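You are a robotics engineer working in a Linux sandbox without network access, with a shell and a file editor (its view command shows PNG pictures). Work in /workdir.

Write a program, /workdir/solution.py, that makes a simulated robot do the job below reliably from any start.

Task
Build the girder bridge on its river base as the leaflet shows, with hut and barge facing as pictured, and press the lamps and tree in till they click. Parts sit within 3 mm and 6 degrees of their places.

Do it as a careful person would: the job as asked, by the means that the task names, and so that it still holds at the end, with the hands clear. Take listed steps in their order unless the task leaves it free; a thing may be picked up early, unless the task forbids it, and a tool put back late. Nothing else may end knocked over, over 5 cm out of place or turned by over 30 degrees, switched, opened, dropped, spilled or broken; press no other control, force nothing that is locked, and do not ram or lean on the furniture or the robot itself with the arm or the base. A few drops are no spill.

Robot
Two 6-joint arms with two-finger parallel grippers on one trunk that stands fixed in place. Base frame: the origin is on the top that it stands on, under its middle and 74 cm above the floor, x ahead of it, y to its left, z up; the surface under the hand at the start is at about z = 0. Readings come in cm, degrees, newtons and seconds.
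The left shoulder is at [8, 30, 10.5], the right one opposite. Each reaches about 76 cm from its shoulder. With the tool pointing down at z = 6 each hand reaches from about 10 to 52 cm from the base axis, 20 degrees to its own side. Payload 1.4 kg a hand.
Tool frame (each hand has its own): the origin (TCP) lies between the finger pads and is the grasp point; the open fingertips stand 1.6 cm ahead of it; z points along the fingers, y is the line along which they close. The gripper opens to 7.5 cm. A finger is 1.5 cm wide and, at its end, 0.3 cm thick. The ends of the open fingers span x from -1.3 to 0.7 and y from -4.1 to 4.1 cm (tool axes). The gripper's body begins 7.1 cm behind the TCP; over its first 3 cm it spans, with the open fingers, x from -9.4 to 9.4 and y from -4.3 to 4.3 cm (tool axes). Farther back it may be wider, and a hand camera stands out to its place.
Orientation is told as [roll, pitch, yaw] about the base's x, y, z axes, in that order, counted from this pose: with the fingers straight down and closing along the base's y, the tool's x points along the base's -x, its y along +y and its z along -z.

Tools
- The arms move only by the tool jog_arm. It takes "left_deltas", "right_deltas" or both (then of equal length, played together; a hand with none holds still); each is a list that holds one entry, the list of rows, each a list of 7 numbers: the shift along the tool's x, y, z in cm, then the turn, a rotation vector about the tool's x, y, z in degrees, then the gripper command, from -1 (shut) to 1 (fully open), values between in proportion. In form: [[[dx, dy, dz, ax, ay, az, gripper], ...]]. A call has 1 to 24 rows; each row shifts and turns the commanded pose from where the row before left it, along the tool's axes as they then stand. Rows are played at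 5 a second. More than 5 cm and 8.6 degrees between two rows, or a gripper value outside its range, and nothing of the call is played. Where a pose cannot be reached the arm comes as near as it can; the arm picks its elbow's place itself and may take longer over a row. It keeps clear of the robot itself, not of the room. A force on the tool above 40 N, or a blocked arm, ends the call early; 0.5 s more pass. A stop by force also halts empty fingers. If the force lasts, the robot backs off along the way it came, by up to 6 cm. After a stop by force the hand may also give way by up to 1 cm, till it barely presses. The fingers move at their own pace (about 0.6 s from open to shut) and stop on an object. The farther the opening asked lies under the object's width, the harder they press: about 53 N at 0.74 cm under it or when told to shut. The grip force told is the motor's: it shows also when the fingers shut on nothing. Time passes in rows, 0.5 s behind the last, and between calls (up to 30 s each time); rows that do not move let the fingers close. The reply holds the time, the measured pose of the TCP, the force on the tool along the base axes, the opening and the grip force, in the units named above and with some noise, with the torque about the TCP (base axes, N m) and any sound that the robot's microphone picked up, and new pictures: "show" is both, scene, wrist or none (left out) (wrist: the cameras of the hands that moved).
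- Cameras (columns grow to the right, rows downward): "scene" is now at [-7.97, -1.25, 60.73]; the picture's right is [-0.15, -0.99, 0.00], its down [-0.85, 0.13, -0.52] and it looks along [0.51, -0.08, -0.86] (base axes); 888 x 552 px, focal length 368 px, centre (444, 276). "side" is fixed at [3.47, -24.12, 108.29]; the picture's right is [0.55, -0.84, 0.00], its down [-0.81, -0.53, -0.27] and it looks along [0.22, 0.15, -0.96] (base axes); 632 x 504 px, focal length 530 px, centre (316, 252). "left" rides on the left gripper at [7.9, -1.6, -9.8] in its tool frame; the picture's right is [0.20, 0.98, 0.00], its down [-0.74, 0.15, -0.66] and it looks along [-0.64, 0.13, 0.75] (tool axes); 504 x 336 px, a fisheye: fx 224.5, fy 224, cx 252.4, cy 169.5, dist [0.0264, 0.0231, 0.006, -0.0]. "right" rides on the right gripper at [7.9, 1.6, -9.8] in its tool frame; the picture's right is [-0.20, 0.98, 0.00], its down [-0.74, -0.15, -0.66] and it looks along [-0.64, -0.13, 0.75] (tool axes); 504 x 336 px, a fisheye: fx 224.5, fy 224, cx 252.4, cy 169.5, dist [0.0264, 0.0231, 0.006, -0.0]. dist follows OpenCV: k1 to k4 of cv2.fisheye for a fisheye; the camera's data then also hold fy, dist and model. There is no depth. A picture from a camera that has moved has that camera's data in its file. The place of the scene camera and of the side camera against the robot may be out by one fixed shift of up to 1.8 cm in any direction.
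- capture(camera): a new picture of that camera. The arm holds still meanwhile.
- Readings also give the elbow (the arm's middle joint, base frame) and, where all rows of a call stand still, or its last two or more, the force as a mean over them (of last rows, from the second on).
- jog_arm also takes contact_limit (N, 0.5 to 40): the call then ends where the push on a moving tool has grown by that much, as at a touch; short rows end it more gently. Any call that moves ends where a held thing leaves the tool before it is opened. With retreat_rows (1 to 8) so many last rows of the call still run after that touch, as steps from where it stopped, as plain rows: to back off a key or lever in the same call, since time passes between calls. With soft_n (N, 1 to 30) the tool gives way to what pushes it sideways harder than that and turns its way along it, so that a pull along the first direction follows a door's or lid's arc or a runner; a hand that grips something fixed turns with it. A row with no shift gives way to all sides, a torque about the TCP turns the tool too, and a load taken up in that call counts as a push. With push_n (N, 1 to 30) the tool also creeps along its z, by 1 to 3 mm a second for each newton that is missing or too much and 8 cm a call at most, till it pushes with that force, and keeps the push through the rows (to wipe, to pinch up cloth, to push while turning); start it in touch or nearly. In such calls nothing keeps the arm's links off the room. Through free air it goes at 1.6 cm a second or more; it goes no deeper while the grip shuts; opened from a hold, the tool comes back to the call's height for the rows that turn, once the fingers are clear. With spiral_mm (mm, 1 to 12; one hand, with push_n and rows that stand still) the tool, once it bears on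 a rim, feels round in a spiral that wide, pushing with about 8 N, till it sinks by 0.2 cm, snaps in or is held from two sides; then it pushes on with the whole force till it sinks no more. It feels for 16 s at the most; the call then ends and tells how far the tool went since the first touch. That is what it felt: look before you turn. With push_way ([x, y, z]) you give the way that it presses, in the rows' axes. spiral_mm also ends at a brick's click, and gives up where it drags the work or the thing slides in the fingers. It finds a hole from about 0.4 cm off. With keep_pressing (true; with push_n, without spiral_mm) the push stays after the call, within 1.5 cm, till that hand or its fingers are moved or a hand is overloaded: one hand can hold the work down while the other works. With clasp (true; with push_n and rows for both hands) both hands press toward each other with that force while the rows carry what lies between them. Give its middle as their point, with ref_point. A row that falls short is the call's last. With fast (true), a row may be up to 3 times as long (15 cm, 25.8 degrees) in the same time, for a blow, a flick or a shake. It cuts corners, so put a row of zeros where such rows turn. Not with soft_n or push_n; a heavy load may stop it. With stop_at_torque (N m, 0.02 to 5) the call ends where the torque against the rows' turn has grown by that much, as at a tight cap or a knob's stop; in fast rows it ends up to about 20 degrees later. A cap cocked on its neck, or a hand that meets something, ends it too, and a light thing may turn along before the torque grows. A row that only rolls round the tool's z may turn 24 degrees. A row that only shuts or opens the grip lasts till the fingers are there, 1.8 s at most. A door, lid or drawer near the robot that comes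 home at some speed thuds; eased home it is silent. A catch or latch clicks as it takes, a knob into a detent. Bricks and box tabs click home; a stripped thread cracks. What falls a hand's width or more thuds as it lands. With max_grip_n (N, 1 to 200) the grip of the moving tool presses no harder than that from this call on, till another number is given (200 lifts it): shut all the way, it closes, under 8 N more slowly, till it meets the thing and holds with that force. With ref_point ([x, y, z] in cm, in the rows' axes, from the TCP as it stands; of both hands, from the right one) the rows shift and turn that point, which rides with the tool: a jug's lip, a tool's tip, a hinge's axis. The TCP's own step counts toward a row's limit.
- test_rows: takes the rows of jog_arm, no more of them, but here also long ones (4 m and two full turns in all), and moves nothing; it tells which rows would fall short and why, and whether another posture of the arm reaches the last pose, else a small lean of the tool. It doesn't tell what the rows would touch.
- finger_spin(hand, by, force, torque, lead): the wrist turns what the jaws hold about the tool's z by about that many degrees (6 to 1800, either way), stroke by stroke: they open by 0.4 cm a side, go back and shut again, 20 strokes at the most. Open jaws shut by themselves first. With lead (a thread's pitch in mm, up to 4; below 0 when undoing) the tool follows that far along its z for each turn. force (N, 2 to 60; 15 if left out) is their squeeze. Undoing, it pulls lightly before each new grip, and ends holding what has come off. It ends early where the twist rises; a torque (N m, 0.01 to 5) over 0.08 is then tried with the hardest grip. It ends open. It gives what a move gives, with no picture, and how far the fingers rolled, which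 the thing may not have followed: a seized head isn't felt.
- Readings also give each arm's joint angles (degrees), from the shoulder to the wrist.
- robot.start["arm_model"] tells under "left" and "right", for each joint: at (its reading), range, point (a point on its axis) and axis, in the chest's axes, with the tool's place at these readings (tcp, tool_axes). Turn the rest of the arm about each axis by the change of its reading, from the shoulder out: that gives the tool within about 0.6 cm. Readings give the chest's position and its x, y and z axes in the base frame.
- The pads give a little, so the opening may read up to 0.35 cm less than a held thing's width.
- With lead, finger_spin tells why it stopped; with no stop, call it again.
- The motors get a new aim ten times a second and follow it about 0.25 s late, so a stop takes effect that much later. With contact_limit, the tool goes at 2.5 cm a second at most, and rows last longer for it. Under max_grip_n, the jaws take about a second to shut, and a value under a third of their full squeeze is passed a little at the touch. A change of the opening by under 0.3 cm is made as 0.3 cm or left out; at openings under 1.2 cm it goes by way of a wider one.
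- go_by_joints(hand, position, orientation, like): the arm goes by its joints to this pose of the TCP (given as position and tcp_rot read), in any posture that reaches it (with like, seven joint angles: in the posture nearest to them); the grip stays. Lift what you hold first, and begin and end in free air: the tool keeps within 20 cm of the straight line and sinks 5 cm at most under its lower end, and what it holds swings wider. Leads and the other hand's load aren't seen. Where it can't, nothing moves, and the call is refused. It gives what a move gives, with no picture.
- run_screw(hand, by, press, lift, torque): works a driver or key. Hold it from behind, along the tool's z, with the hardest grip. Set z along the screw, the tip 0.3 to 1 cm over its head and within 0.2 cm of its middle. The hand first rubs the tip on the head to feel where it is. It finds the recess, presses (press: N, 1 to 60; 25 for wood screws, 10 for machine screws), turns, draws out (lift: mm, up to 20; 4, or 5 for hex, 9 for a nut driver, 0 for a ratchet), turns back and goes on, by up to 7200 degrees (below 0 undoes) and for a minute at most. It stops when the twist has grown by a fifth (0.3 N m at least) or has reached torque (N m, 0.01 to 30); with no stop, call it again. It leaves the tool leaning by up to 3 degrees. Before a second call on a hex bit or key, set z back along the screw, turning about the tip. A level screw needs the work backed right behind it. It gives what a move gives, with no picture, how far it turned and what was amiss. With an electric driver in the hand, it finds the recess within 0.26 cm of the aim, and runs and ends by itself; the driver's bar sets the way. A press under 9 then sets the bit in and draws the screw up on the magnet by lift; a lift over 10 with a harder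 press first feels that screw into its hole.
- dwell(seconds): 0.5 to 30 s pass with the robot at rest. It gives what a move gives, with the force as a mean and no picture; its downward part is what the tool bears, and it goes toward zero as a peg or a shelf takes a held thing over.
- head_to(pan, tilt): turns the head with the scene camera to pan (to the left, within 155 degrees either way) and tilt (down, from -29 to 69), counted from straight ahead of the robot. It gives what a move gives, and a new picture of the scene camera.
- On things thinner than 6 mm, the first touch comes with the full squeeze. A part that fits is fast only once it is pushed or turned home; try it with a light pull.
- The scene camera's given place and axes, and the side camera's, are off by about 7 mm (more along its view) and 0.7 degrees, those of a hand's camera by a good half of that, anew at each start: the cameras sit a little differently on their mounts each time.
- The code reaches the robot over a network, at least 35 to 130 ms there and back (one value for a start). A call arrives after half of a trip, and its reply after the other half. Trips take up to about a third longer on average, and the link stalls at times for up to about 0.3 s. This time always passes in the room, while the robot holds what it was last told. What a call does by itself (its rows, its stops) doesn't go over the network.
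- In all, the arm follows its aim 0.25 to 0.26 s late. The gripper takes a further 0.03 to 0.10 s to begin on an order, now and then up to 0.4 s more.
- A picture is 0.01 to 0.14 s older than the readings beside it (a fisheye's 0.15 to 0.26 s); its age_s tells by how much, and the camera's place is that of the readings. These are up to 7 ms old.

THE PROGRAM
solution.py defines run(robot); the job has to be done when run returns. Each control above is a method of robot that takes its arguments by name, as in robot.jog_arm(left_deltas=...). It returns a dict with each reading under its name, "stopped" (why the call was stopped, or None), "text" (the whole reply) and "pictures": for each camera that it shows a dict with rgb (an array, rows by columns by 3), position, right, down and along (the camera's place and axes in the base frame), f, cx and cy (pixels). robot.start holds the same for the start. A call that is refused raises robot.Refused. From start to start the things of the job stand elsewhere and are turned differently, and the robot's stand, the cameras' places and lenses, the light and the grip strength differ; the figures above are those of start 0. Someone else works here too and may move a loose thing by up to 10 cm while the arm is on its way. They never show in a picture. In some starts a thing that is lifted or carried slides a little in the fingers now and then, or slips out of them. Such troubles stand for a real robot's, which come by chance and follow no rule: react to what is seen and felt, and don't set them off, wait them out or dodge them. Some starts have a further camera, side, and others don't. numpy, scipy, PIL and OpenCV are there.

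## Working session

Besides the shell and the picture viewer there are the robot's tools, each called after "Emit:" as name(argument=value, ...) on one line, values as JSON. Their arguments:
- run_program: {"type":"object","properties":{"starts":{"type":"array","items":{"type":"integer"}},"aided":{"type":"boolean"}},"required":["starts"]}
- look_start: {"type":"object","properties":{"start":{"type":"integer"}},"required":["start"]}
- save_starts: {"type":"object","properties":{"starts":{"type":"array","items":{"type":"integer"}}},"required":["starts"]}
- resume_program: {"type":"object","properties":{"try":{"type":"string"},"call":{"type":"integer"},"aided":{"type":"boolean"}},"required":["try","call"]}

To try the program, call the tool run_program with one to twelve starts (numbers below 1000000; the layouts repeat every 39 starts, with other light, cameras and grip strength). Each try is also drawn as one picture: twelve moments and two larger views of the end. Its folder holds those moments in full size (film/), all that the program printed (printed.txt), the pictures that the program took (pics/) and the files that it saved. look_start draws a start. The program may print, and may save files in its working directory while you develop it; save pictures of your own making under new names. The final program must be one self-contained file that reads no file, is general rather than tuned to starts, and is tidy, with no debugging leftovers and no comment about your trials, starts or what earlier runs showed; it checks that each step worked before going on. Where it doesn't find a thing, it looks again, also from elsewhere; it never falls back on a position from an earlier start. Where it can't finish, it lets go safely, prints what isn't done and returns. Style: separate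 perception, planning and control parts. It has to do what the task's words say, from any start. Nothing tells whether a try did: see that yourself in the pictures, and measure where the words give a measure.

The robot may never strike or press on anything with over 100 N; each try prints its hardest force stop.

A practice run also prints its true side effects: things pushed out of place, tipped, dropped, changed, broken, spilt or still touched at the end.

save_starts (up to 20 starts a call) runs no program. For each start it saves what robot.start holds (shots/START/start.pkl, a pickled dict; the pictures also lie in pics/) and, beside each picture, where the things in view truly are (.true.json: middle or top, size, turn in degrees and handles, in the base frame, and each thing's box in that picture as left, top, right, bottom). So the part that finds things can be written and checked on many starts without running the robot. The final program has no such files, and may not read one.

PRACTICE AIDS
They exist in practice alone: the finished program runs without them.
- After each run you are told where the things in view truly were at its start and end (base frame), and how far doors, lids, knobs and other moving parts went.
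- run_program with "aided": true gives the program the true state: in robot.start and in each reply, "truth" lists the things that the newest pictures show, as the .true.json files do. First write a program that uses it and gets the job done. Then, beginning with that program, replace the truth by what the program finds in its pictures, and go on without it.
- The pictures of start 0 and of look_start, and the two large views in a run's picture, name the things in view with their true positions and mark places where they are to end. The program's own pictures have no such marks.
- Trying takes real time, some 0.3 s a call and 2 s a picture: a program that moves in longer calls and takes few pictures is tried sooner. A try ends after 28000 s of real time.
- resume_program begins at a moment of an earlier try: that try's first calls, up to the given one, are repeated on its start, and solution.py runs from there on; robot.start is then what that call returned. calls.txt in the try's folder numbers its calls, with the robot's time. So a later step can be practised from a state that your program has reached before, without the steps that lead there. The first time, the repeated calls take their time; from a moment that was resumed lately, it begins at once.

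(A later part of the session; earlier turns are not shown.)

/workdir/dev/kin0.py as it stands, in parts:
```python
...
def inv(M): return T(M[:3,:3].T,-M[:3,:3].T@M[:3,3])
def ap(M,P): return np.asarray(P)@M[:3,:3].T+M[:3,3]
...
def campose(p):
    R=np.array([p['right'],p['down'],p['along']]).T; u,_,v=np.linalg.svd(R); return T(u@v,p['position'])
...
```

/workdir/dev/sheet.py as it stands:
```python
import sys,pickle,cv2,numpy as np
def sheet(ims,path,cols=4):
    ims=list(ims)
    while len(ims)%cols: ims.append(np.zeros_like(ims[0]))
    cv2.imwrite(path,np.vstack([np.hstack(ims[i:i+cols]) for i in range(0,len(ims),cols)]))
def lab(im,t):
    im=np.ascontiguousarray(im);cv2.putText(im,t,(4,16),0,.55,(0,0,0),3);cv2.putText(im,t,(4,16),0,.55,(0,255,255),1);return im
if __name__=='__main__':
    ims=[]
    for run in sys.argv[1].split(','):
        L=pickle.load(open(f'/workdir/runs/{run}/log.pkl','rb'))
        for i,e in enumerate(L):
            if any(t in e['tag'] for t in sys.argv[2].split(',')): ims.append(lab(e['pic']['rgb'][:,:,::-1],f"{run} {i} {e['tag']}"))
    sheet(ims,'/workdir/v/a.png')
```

View /workdir/v/a.png

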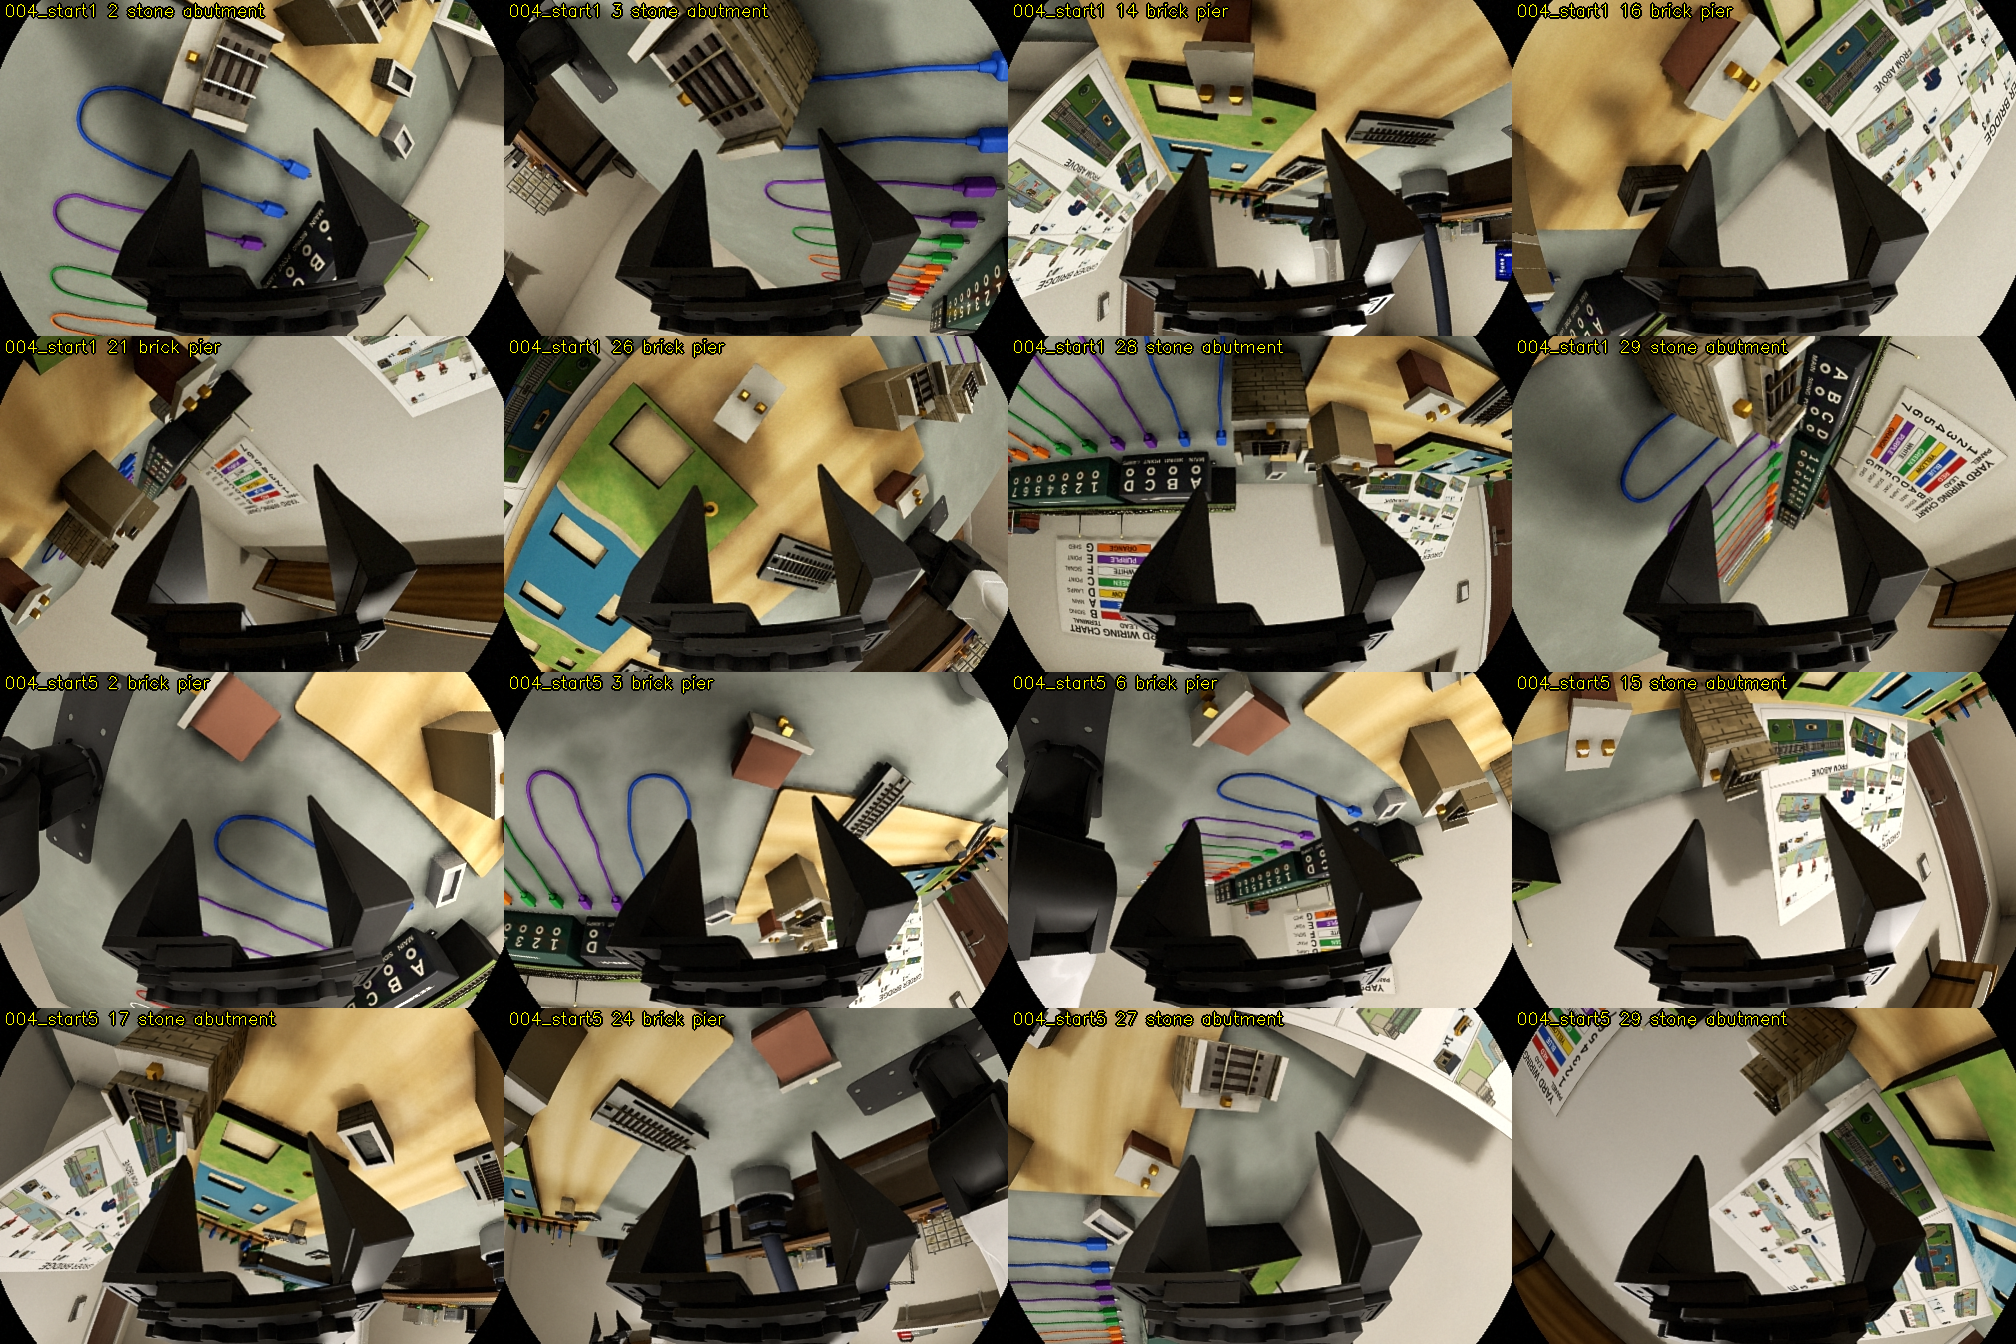

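```bash
cd /workdir; cat > dev/crops.py <<'E'
import sys;sys.path.insert(0,'/workdir/dev')
from sheet import *
ims=[]
for run in sys.argv[1].split(','):
    L=pickle.load(open(f'/workdir/runs/{run}/log.pkl','rb'))
    for i,e in enumerate(L):
        if any(t in e['tag'] for t in sys.argv[2].split(',')): ims.append(lab(cv2.resize(e['pic']['rgb'][:190,100:404,::-1][::-1,::-1],None,fx=1.6,fy=1.6,interpolation=cv2.INTER_CUBIC),f"{run[-1]} {i} {e['tag']}"))
sheet(ims,'/workdir/v/'+sys.argv[3]+'.png')
E
python3 dev/crops.py 004_start1,004_start5 hut,barge,tree a; python3 dev/crops.py 004_start1 lamp,girder,deck,leaf b
```

```text
(no output)
```

View /workdir/v/a.png

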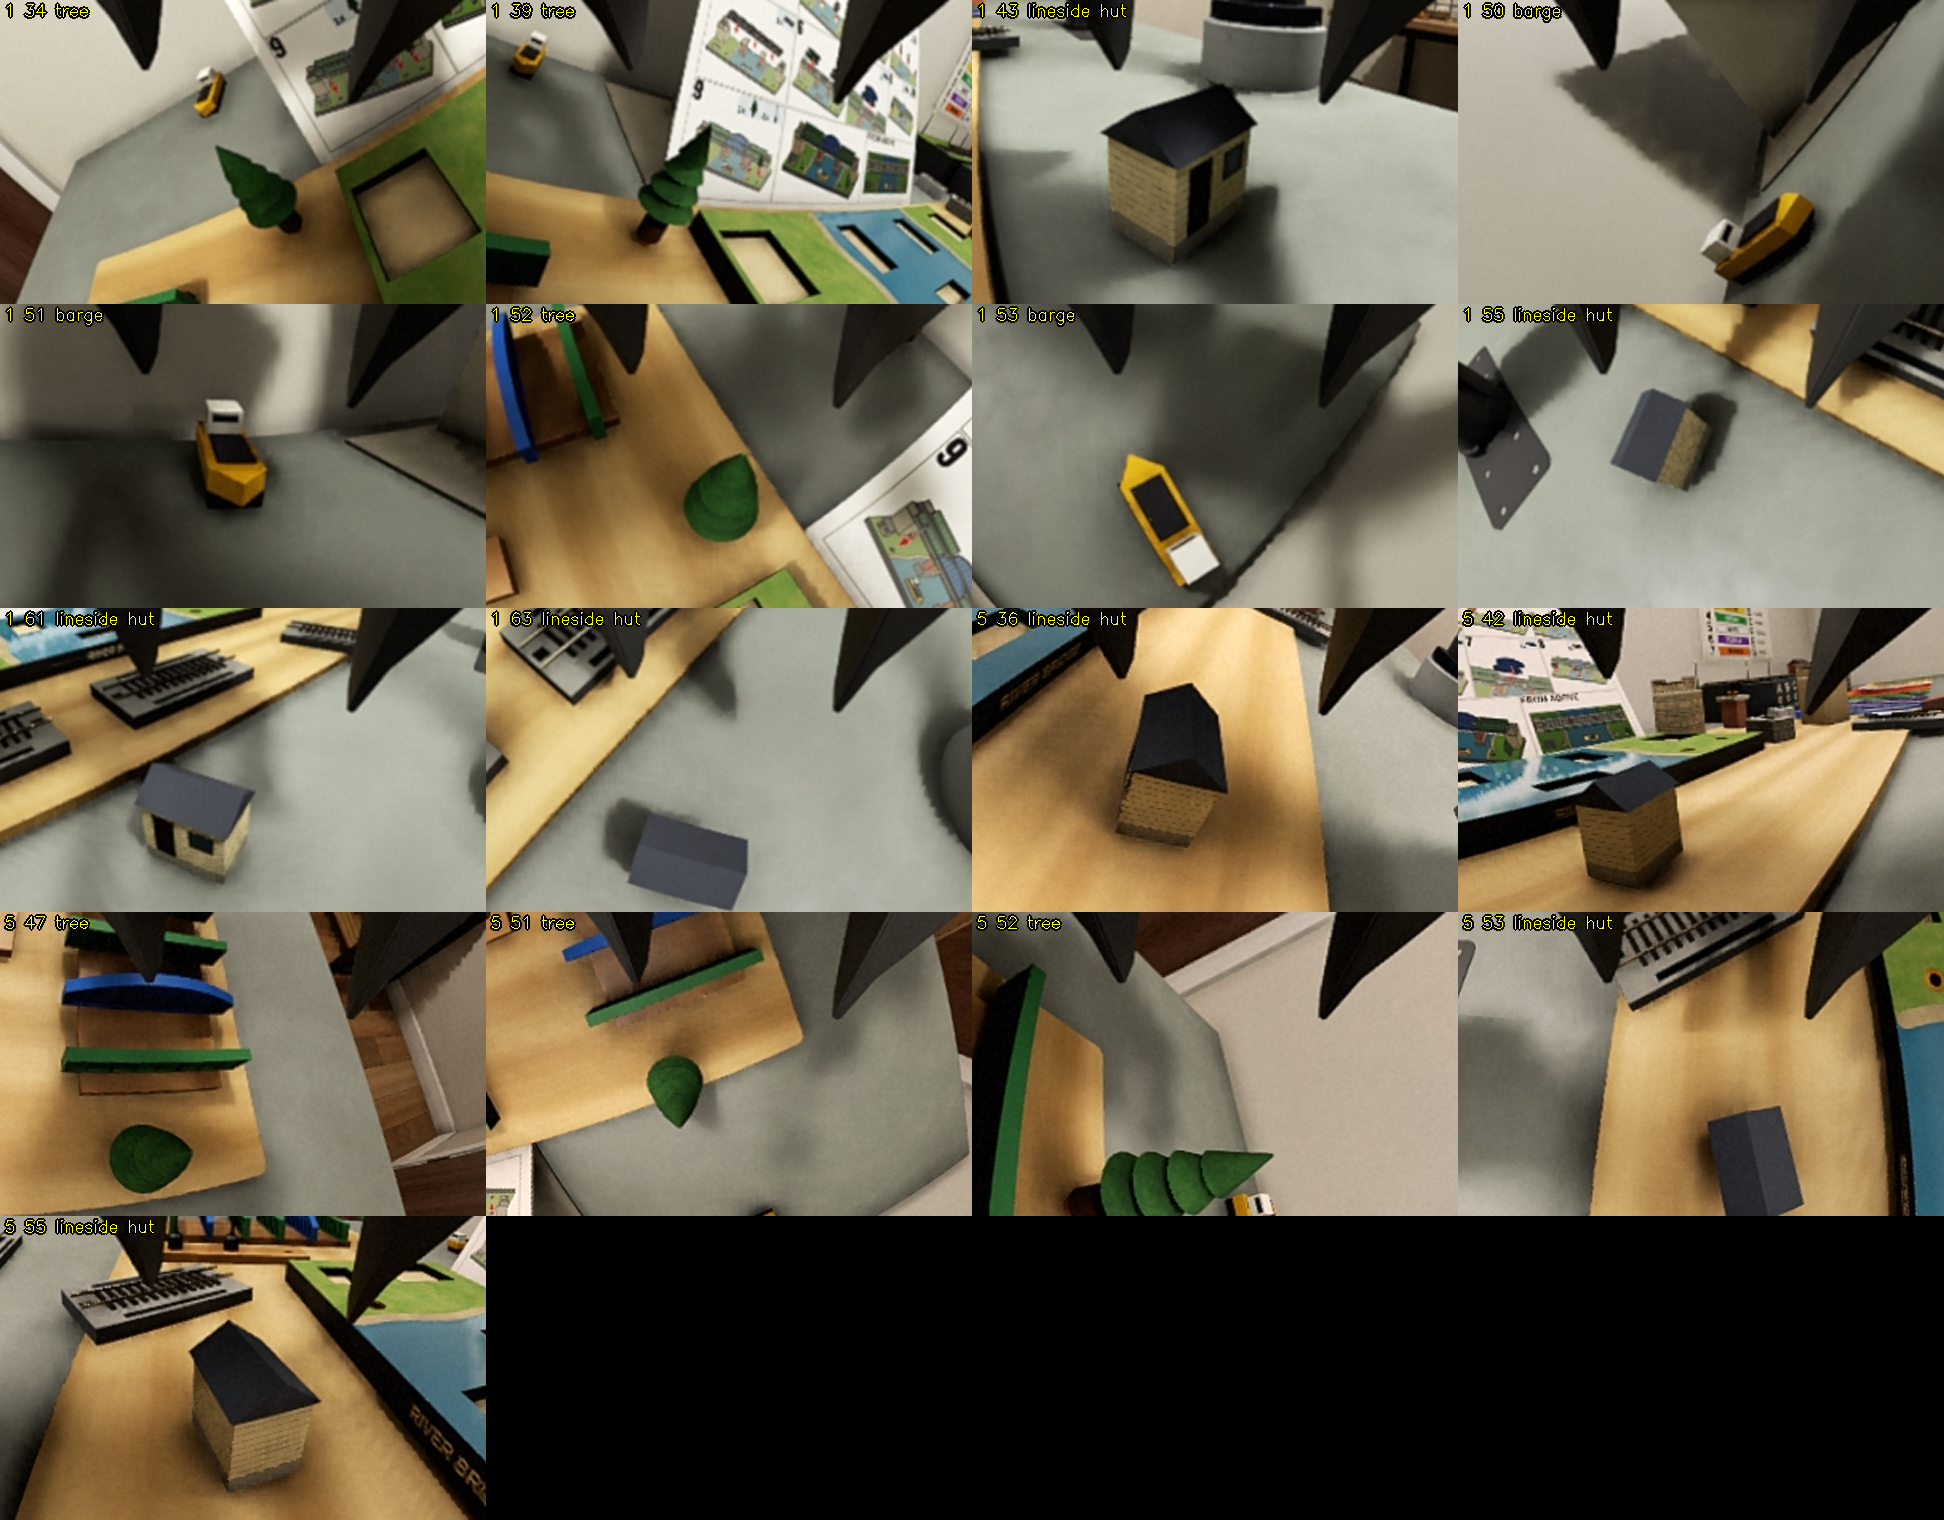

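View /workdir/v/b.png

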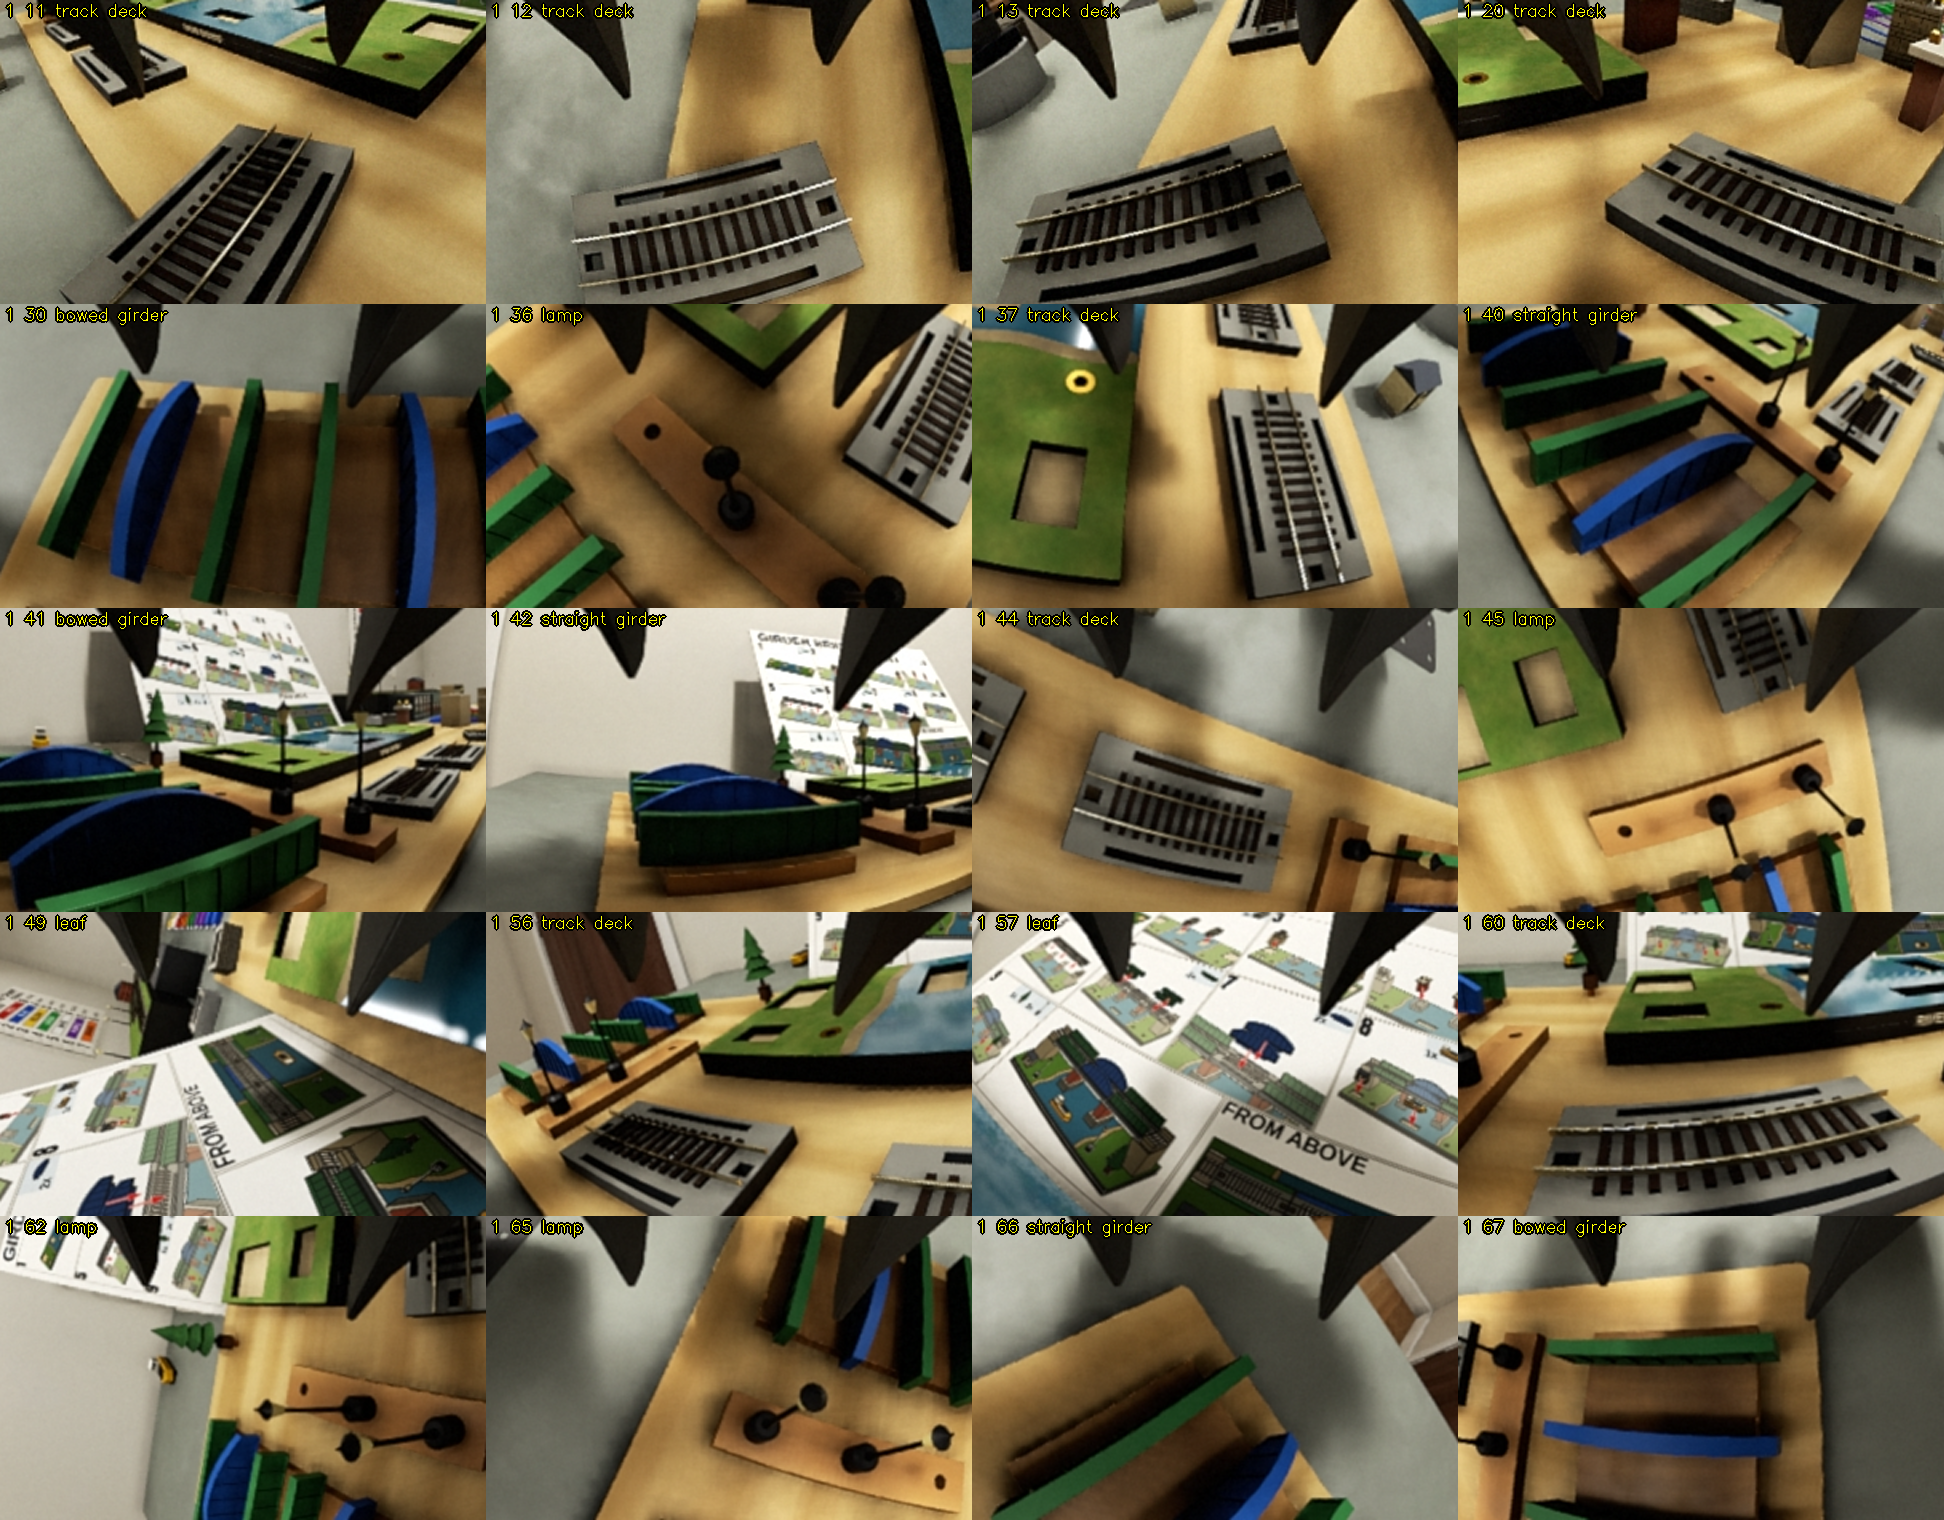

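```bash
cd /workdir; cat > dev/cam0.py <<'E'
import sys;sys.path.insert(0,'/workdir/dev')
from kin0 import *
from sheet import *
np.set_printoptions(precision=3,suppress=True,linewidth=200)
def proj(p,P):
    if 'dist' not in p: return P[...,:2]/P[...,2:]*p['f']+[p['cx'],p['cy']]
    r=np.hypot(P[...,0],P[...,1])+1e-9;t=np.arctan2(r,P[...,2]);k=p['dist'];t2=t*t
    s=t*(1+t2*(k[0]+t2*(k[1]+t2*(k[2]+t2*k[3]))))/r
    return P[...,:2]*s[...,None]*[p['f'],p['fy']]+[p['cx'],p['cy']]
def rect(p,C,o,u,v,nu,nv,s):
    a,b=np.meshgrid(np.arange(nu)*s,np.arange(nv)*s)
    X=np.array(o)+a[...,None]*np.array(u)+b[...,None]*np.array(v)
    uv=proj(p,ap(inv(C),X)).astype('f4')
    return cv2.remap(np.ascontiguousarray(p['rgb'][:,:,::-1]),uv[...,0],uv[...,1],cv2.INTER_CUBIC)
def load(run): return pickle.load(open(f'/workdir/runs/{run}/log.pkl','rb'))
E
python3 -c "
import sys;sys.path.insert(0,'dev')
from cam0 import *
L=load('004_start1');ims=[]
for i,e in enumerate(L):
    if e['tag']=='base' or i<2:
        ims.append(lab(rect(e['pic'],campose(e['pic']),[53,28,2.5],[0,-1,0],[-1,0,0],480,240,.1),str(i)+e['cam']))
sheet(ims,'v/a.png')
e=L[1];cv2.imwrite('v/b.png',rect(e['pic'],campose(e['pic']),[53,28,2.5],[0,-1,0],[-1,0,0],1920,960,.025))
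"
```

```text
(no output)
```

View /workdir/v/a.png

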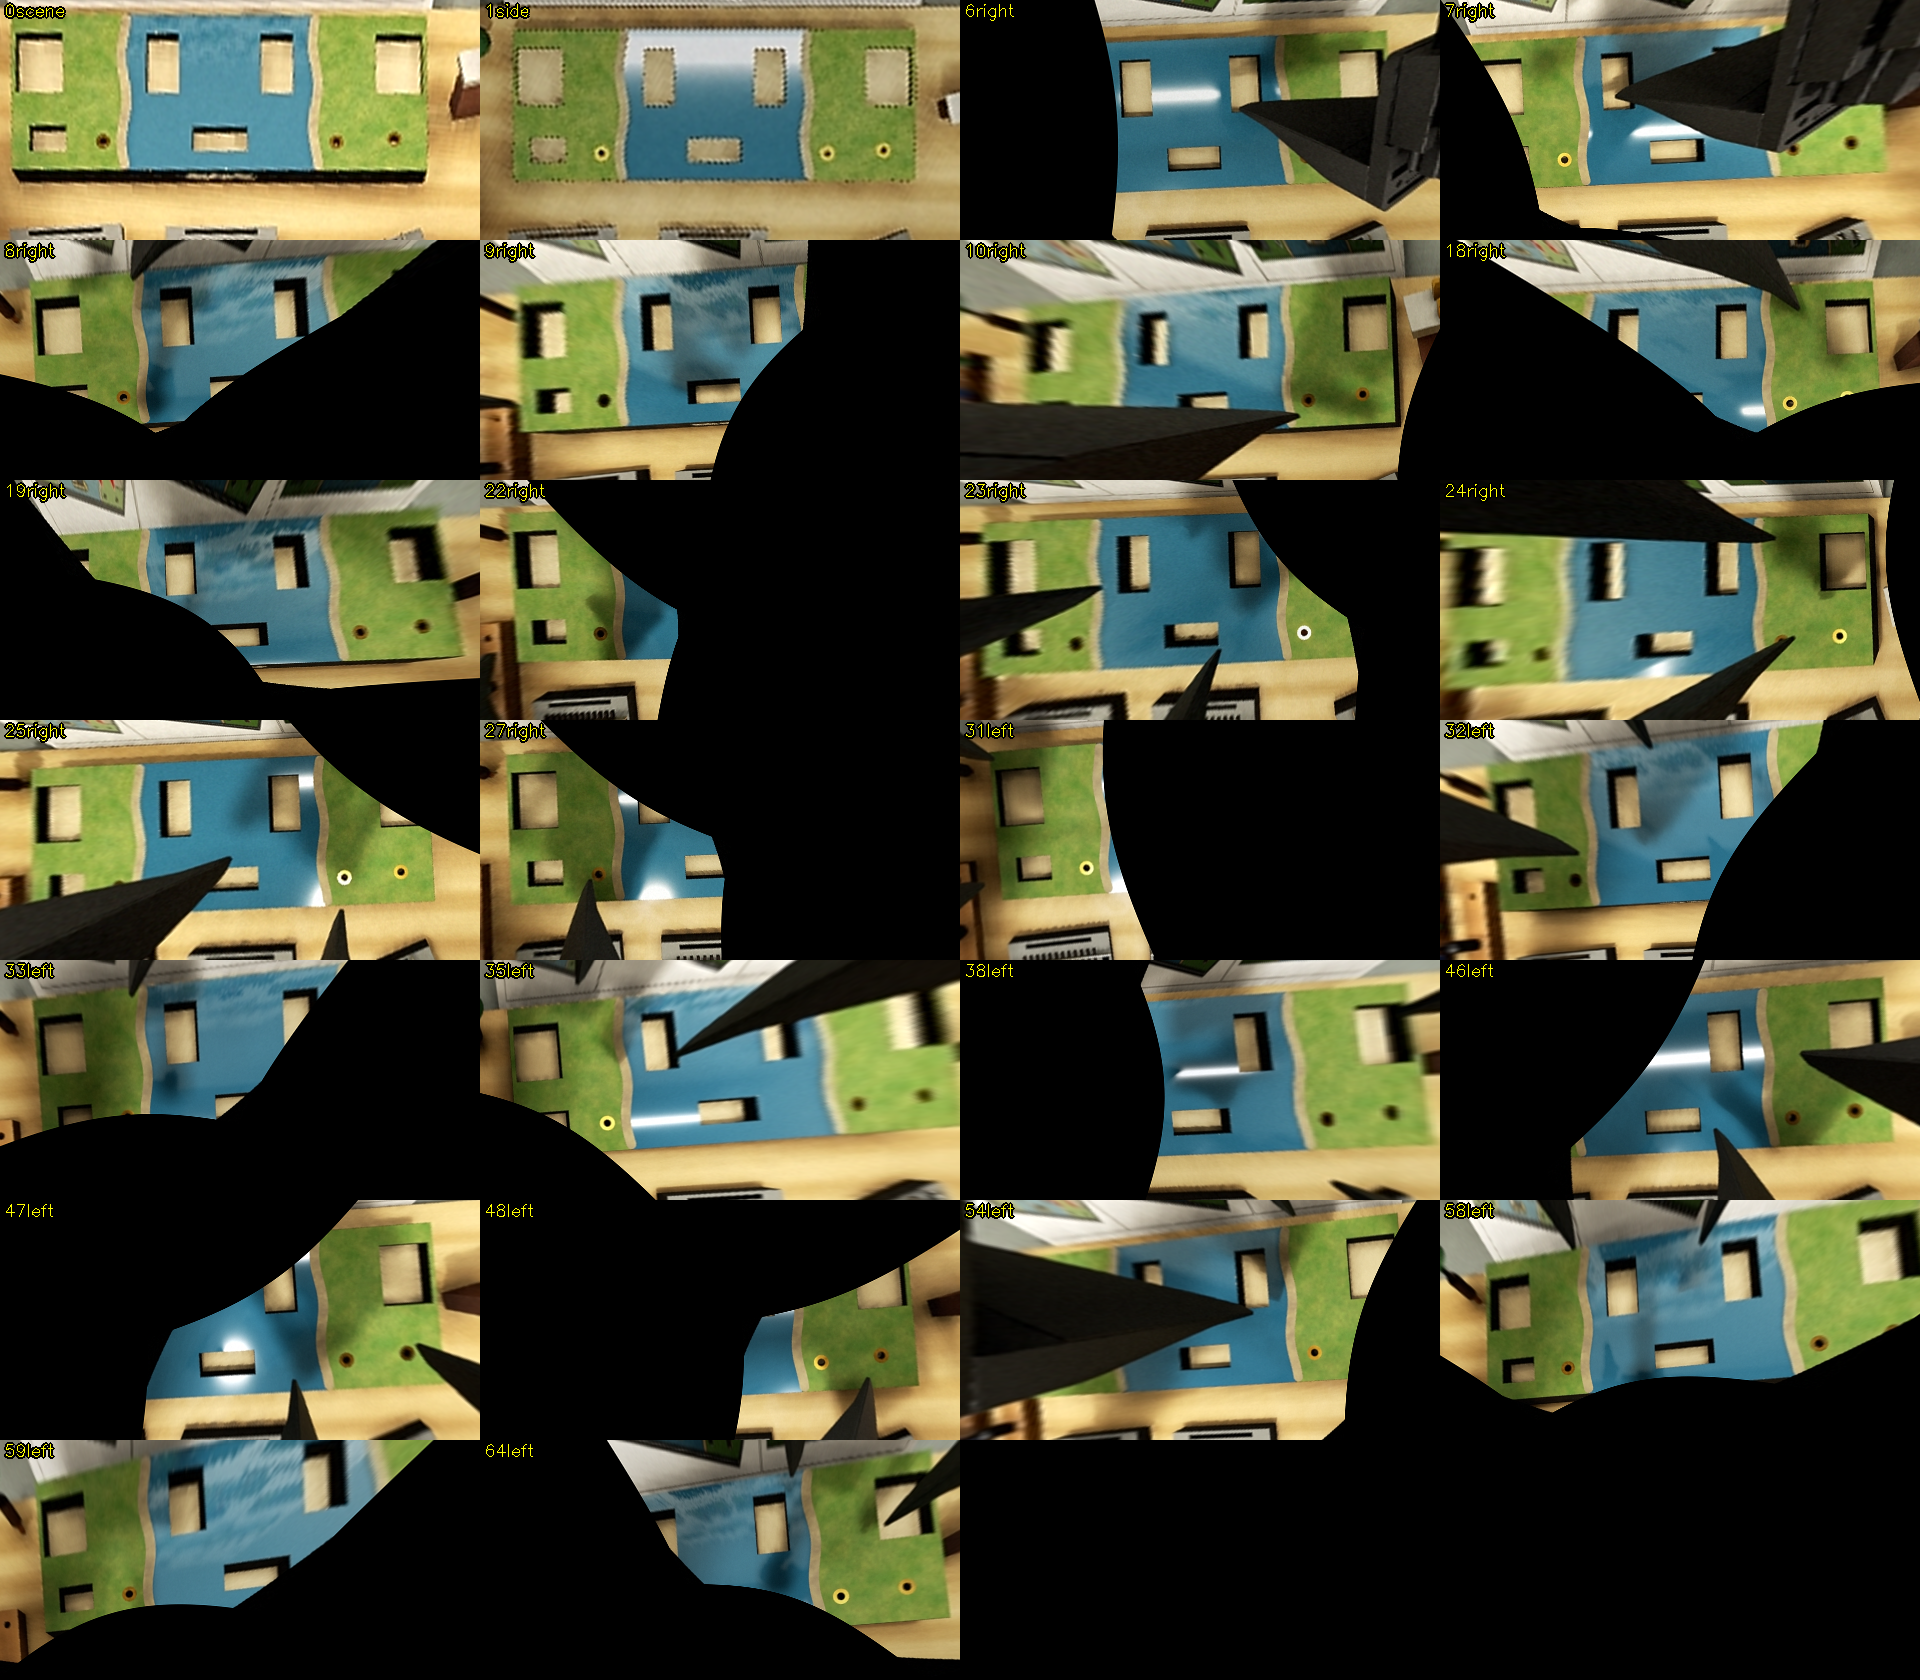

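View /workdir/v/b.png

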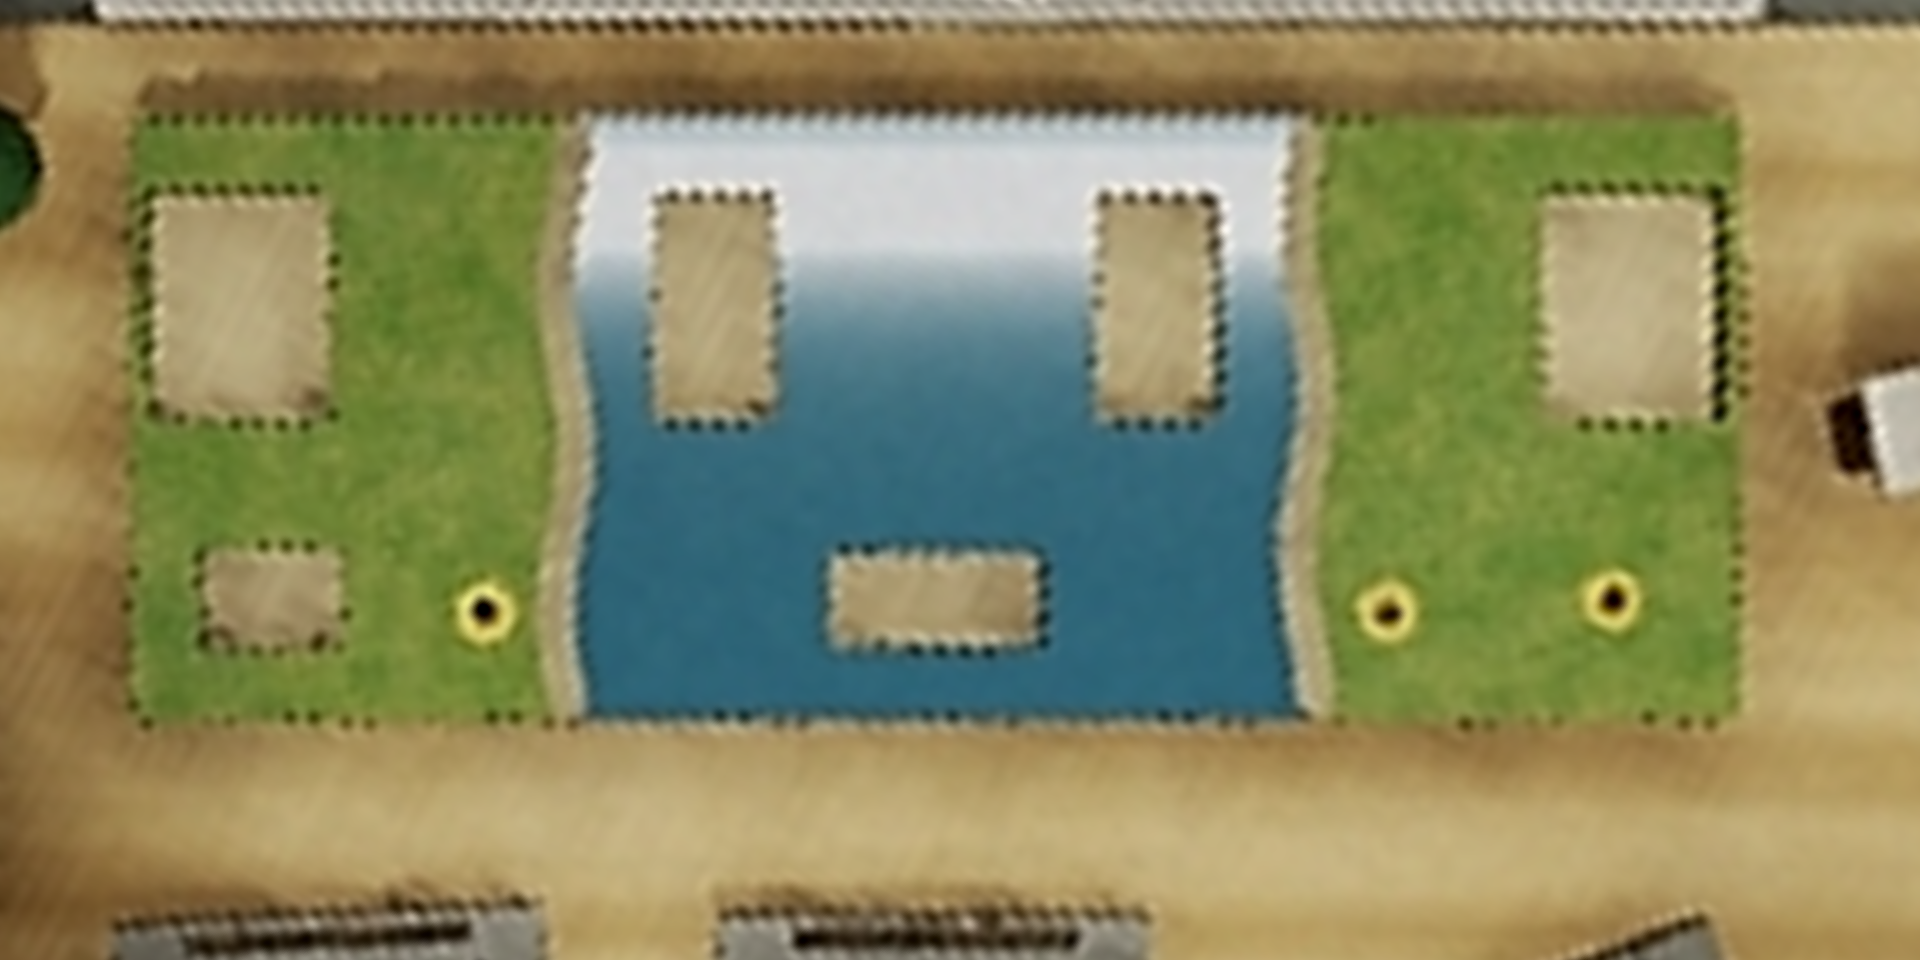

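```bash
cd /workdir; python3 -c "
import sys;sys.path.insert(0,'dev')
from cam0 import *
L=load('004_start1');M=load('004_start5')
def c(e,x,y): return cv2.resize(e['pic']['rgb'][y:y+120,x:x+160,::-1],None,fx=4,fy=4,interpolation=cv2.INTER_NEAREST)
F=[e for e in L+M if 'footing' in e['tag']]
sheet([c(L[2],150,15),c(L[14],150,10),c(L[29],150,10),c(L[27],170,20),c(F[0],150,10),c(F[5],150,10),c(L[51],170,40),c(L[41],130,20),c(L[28],190,10)],'v/a.png',3)
"
```

```text
(no output)
```

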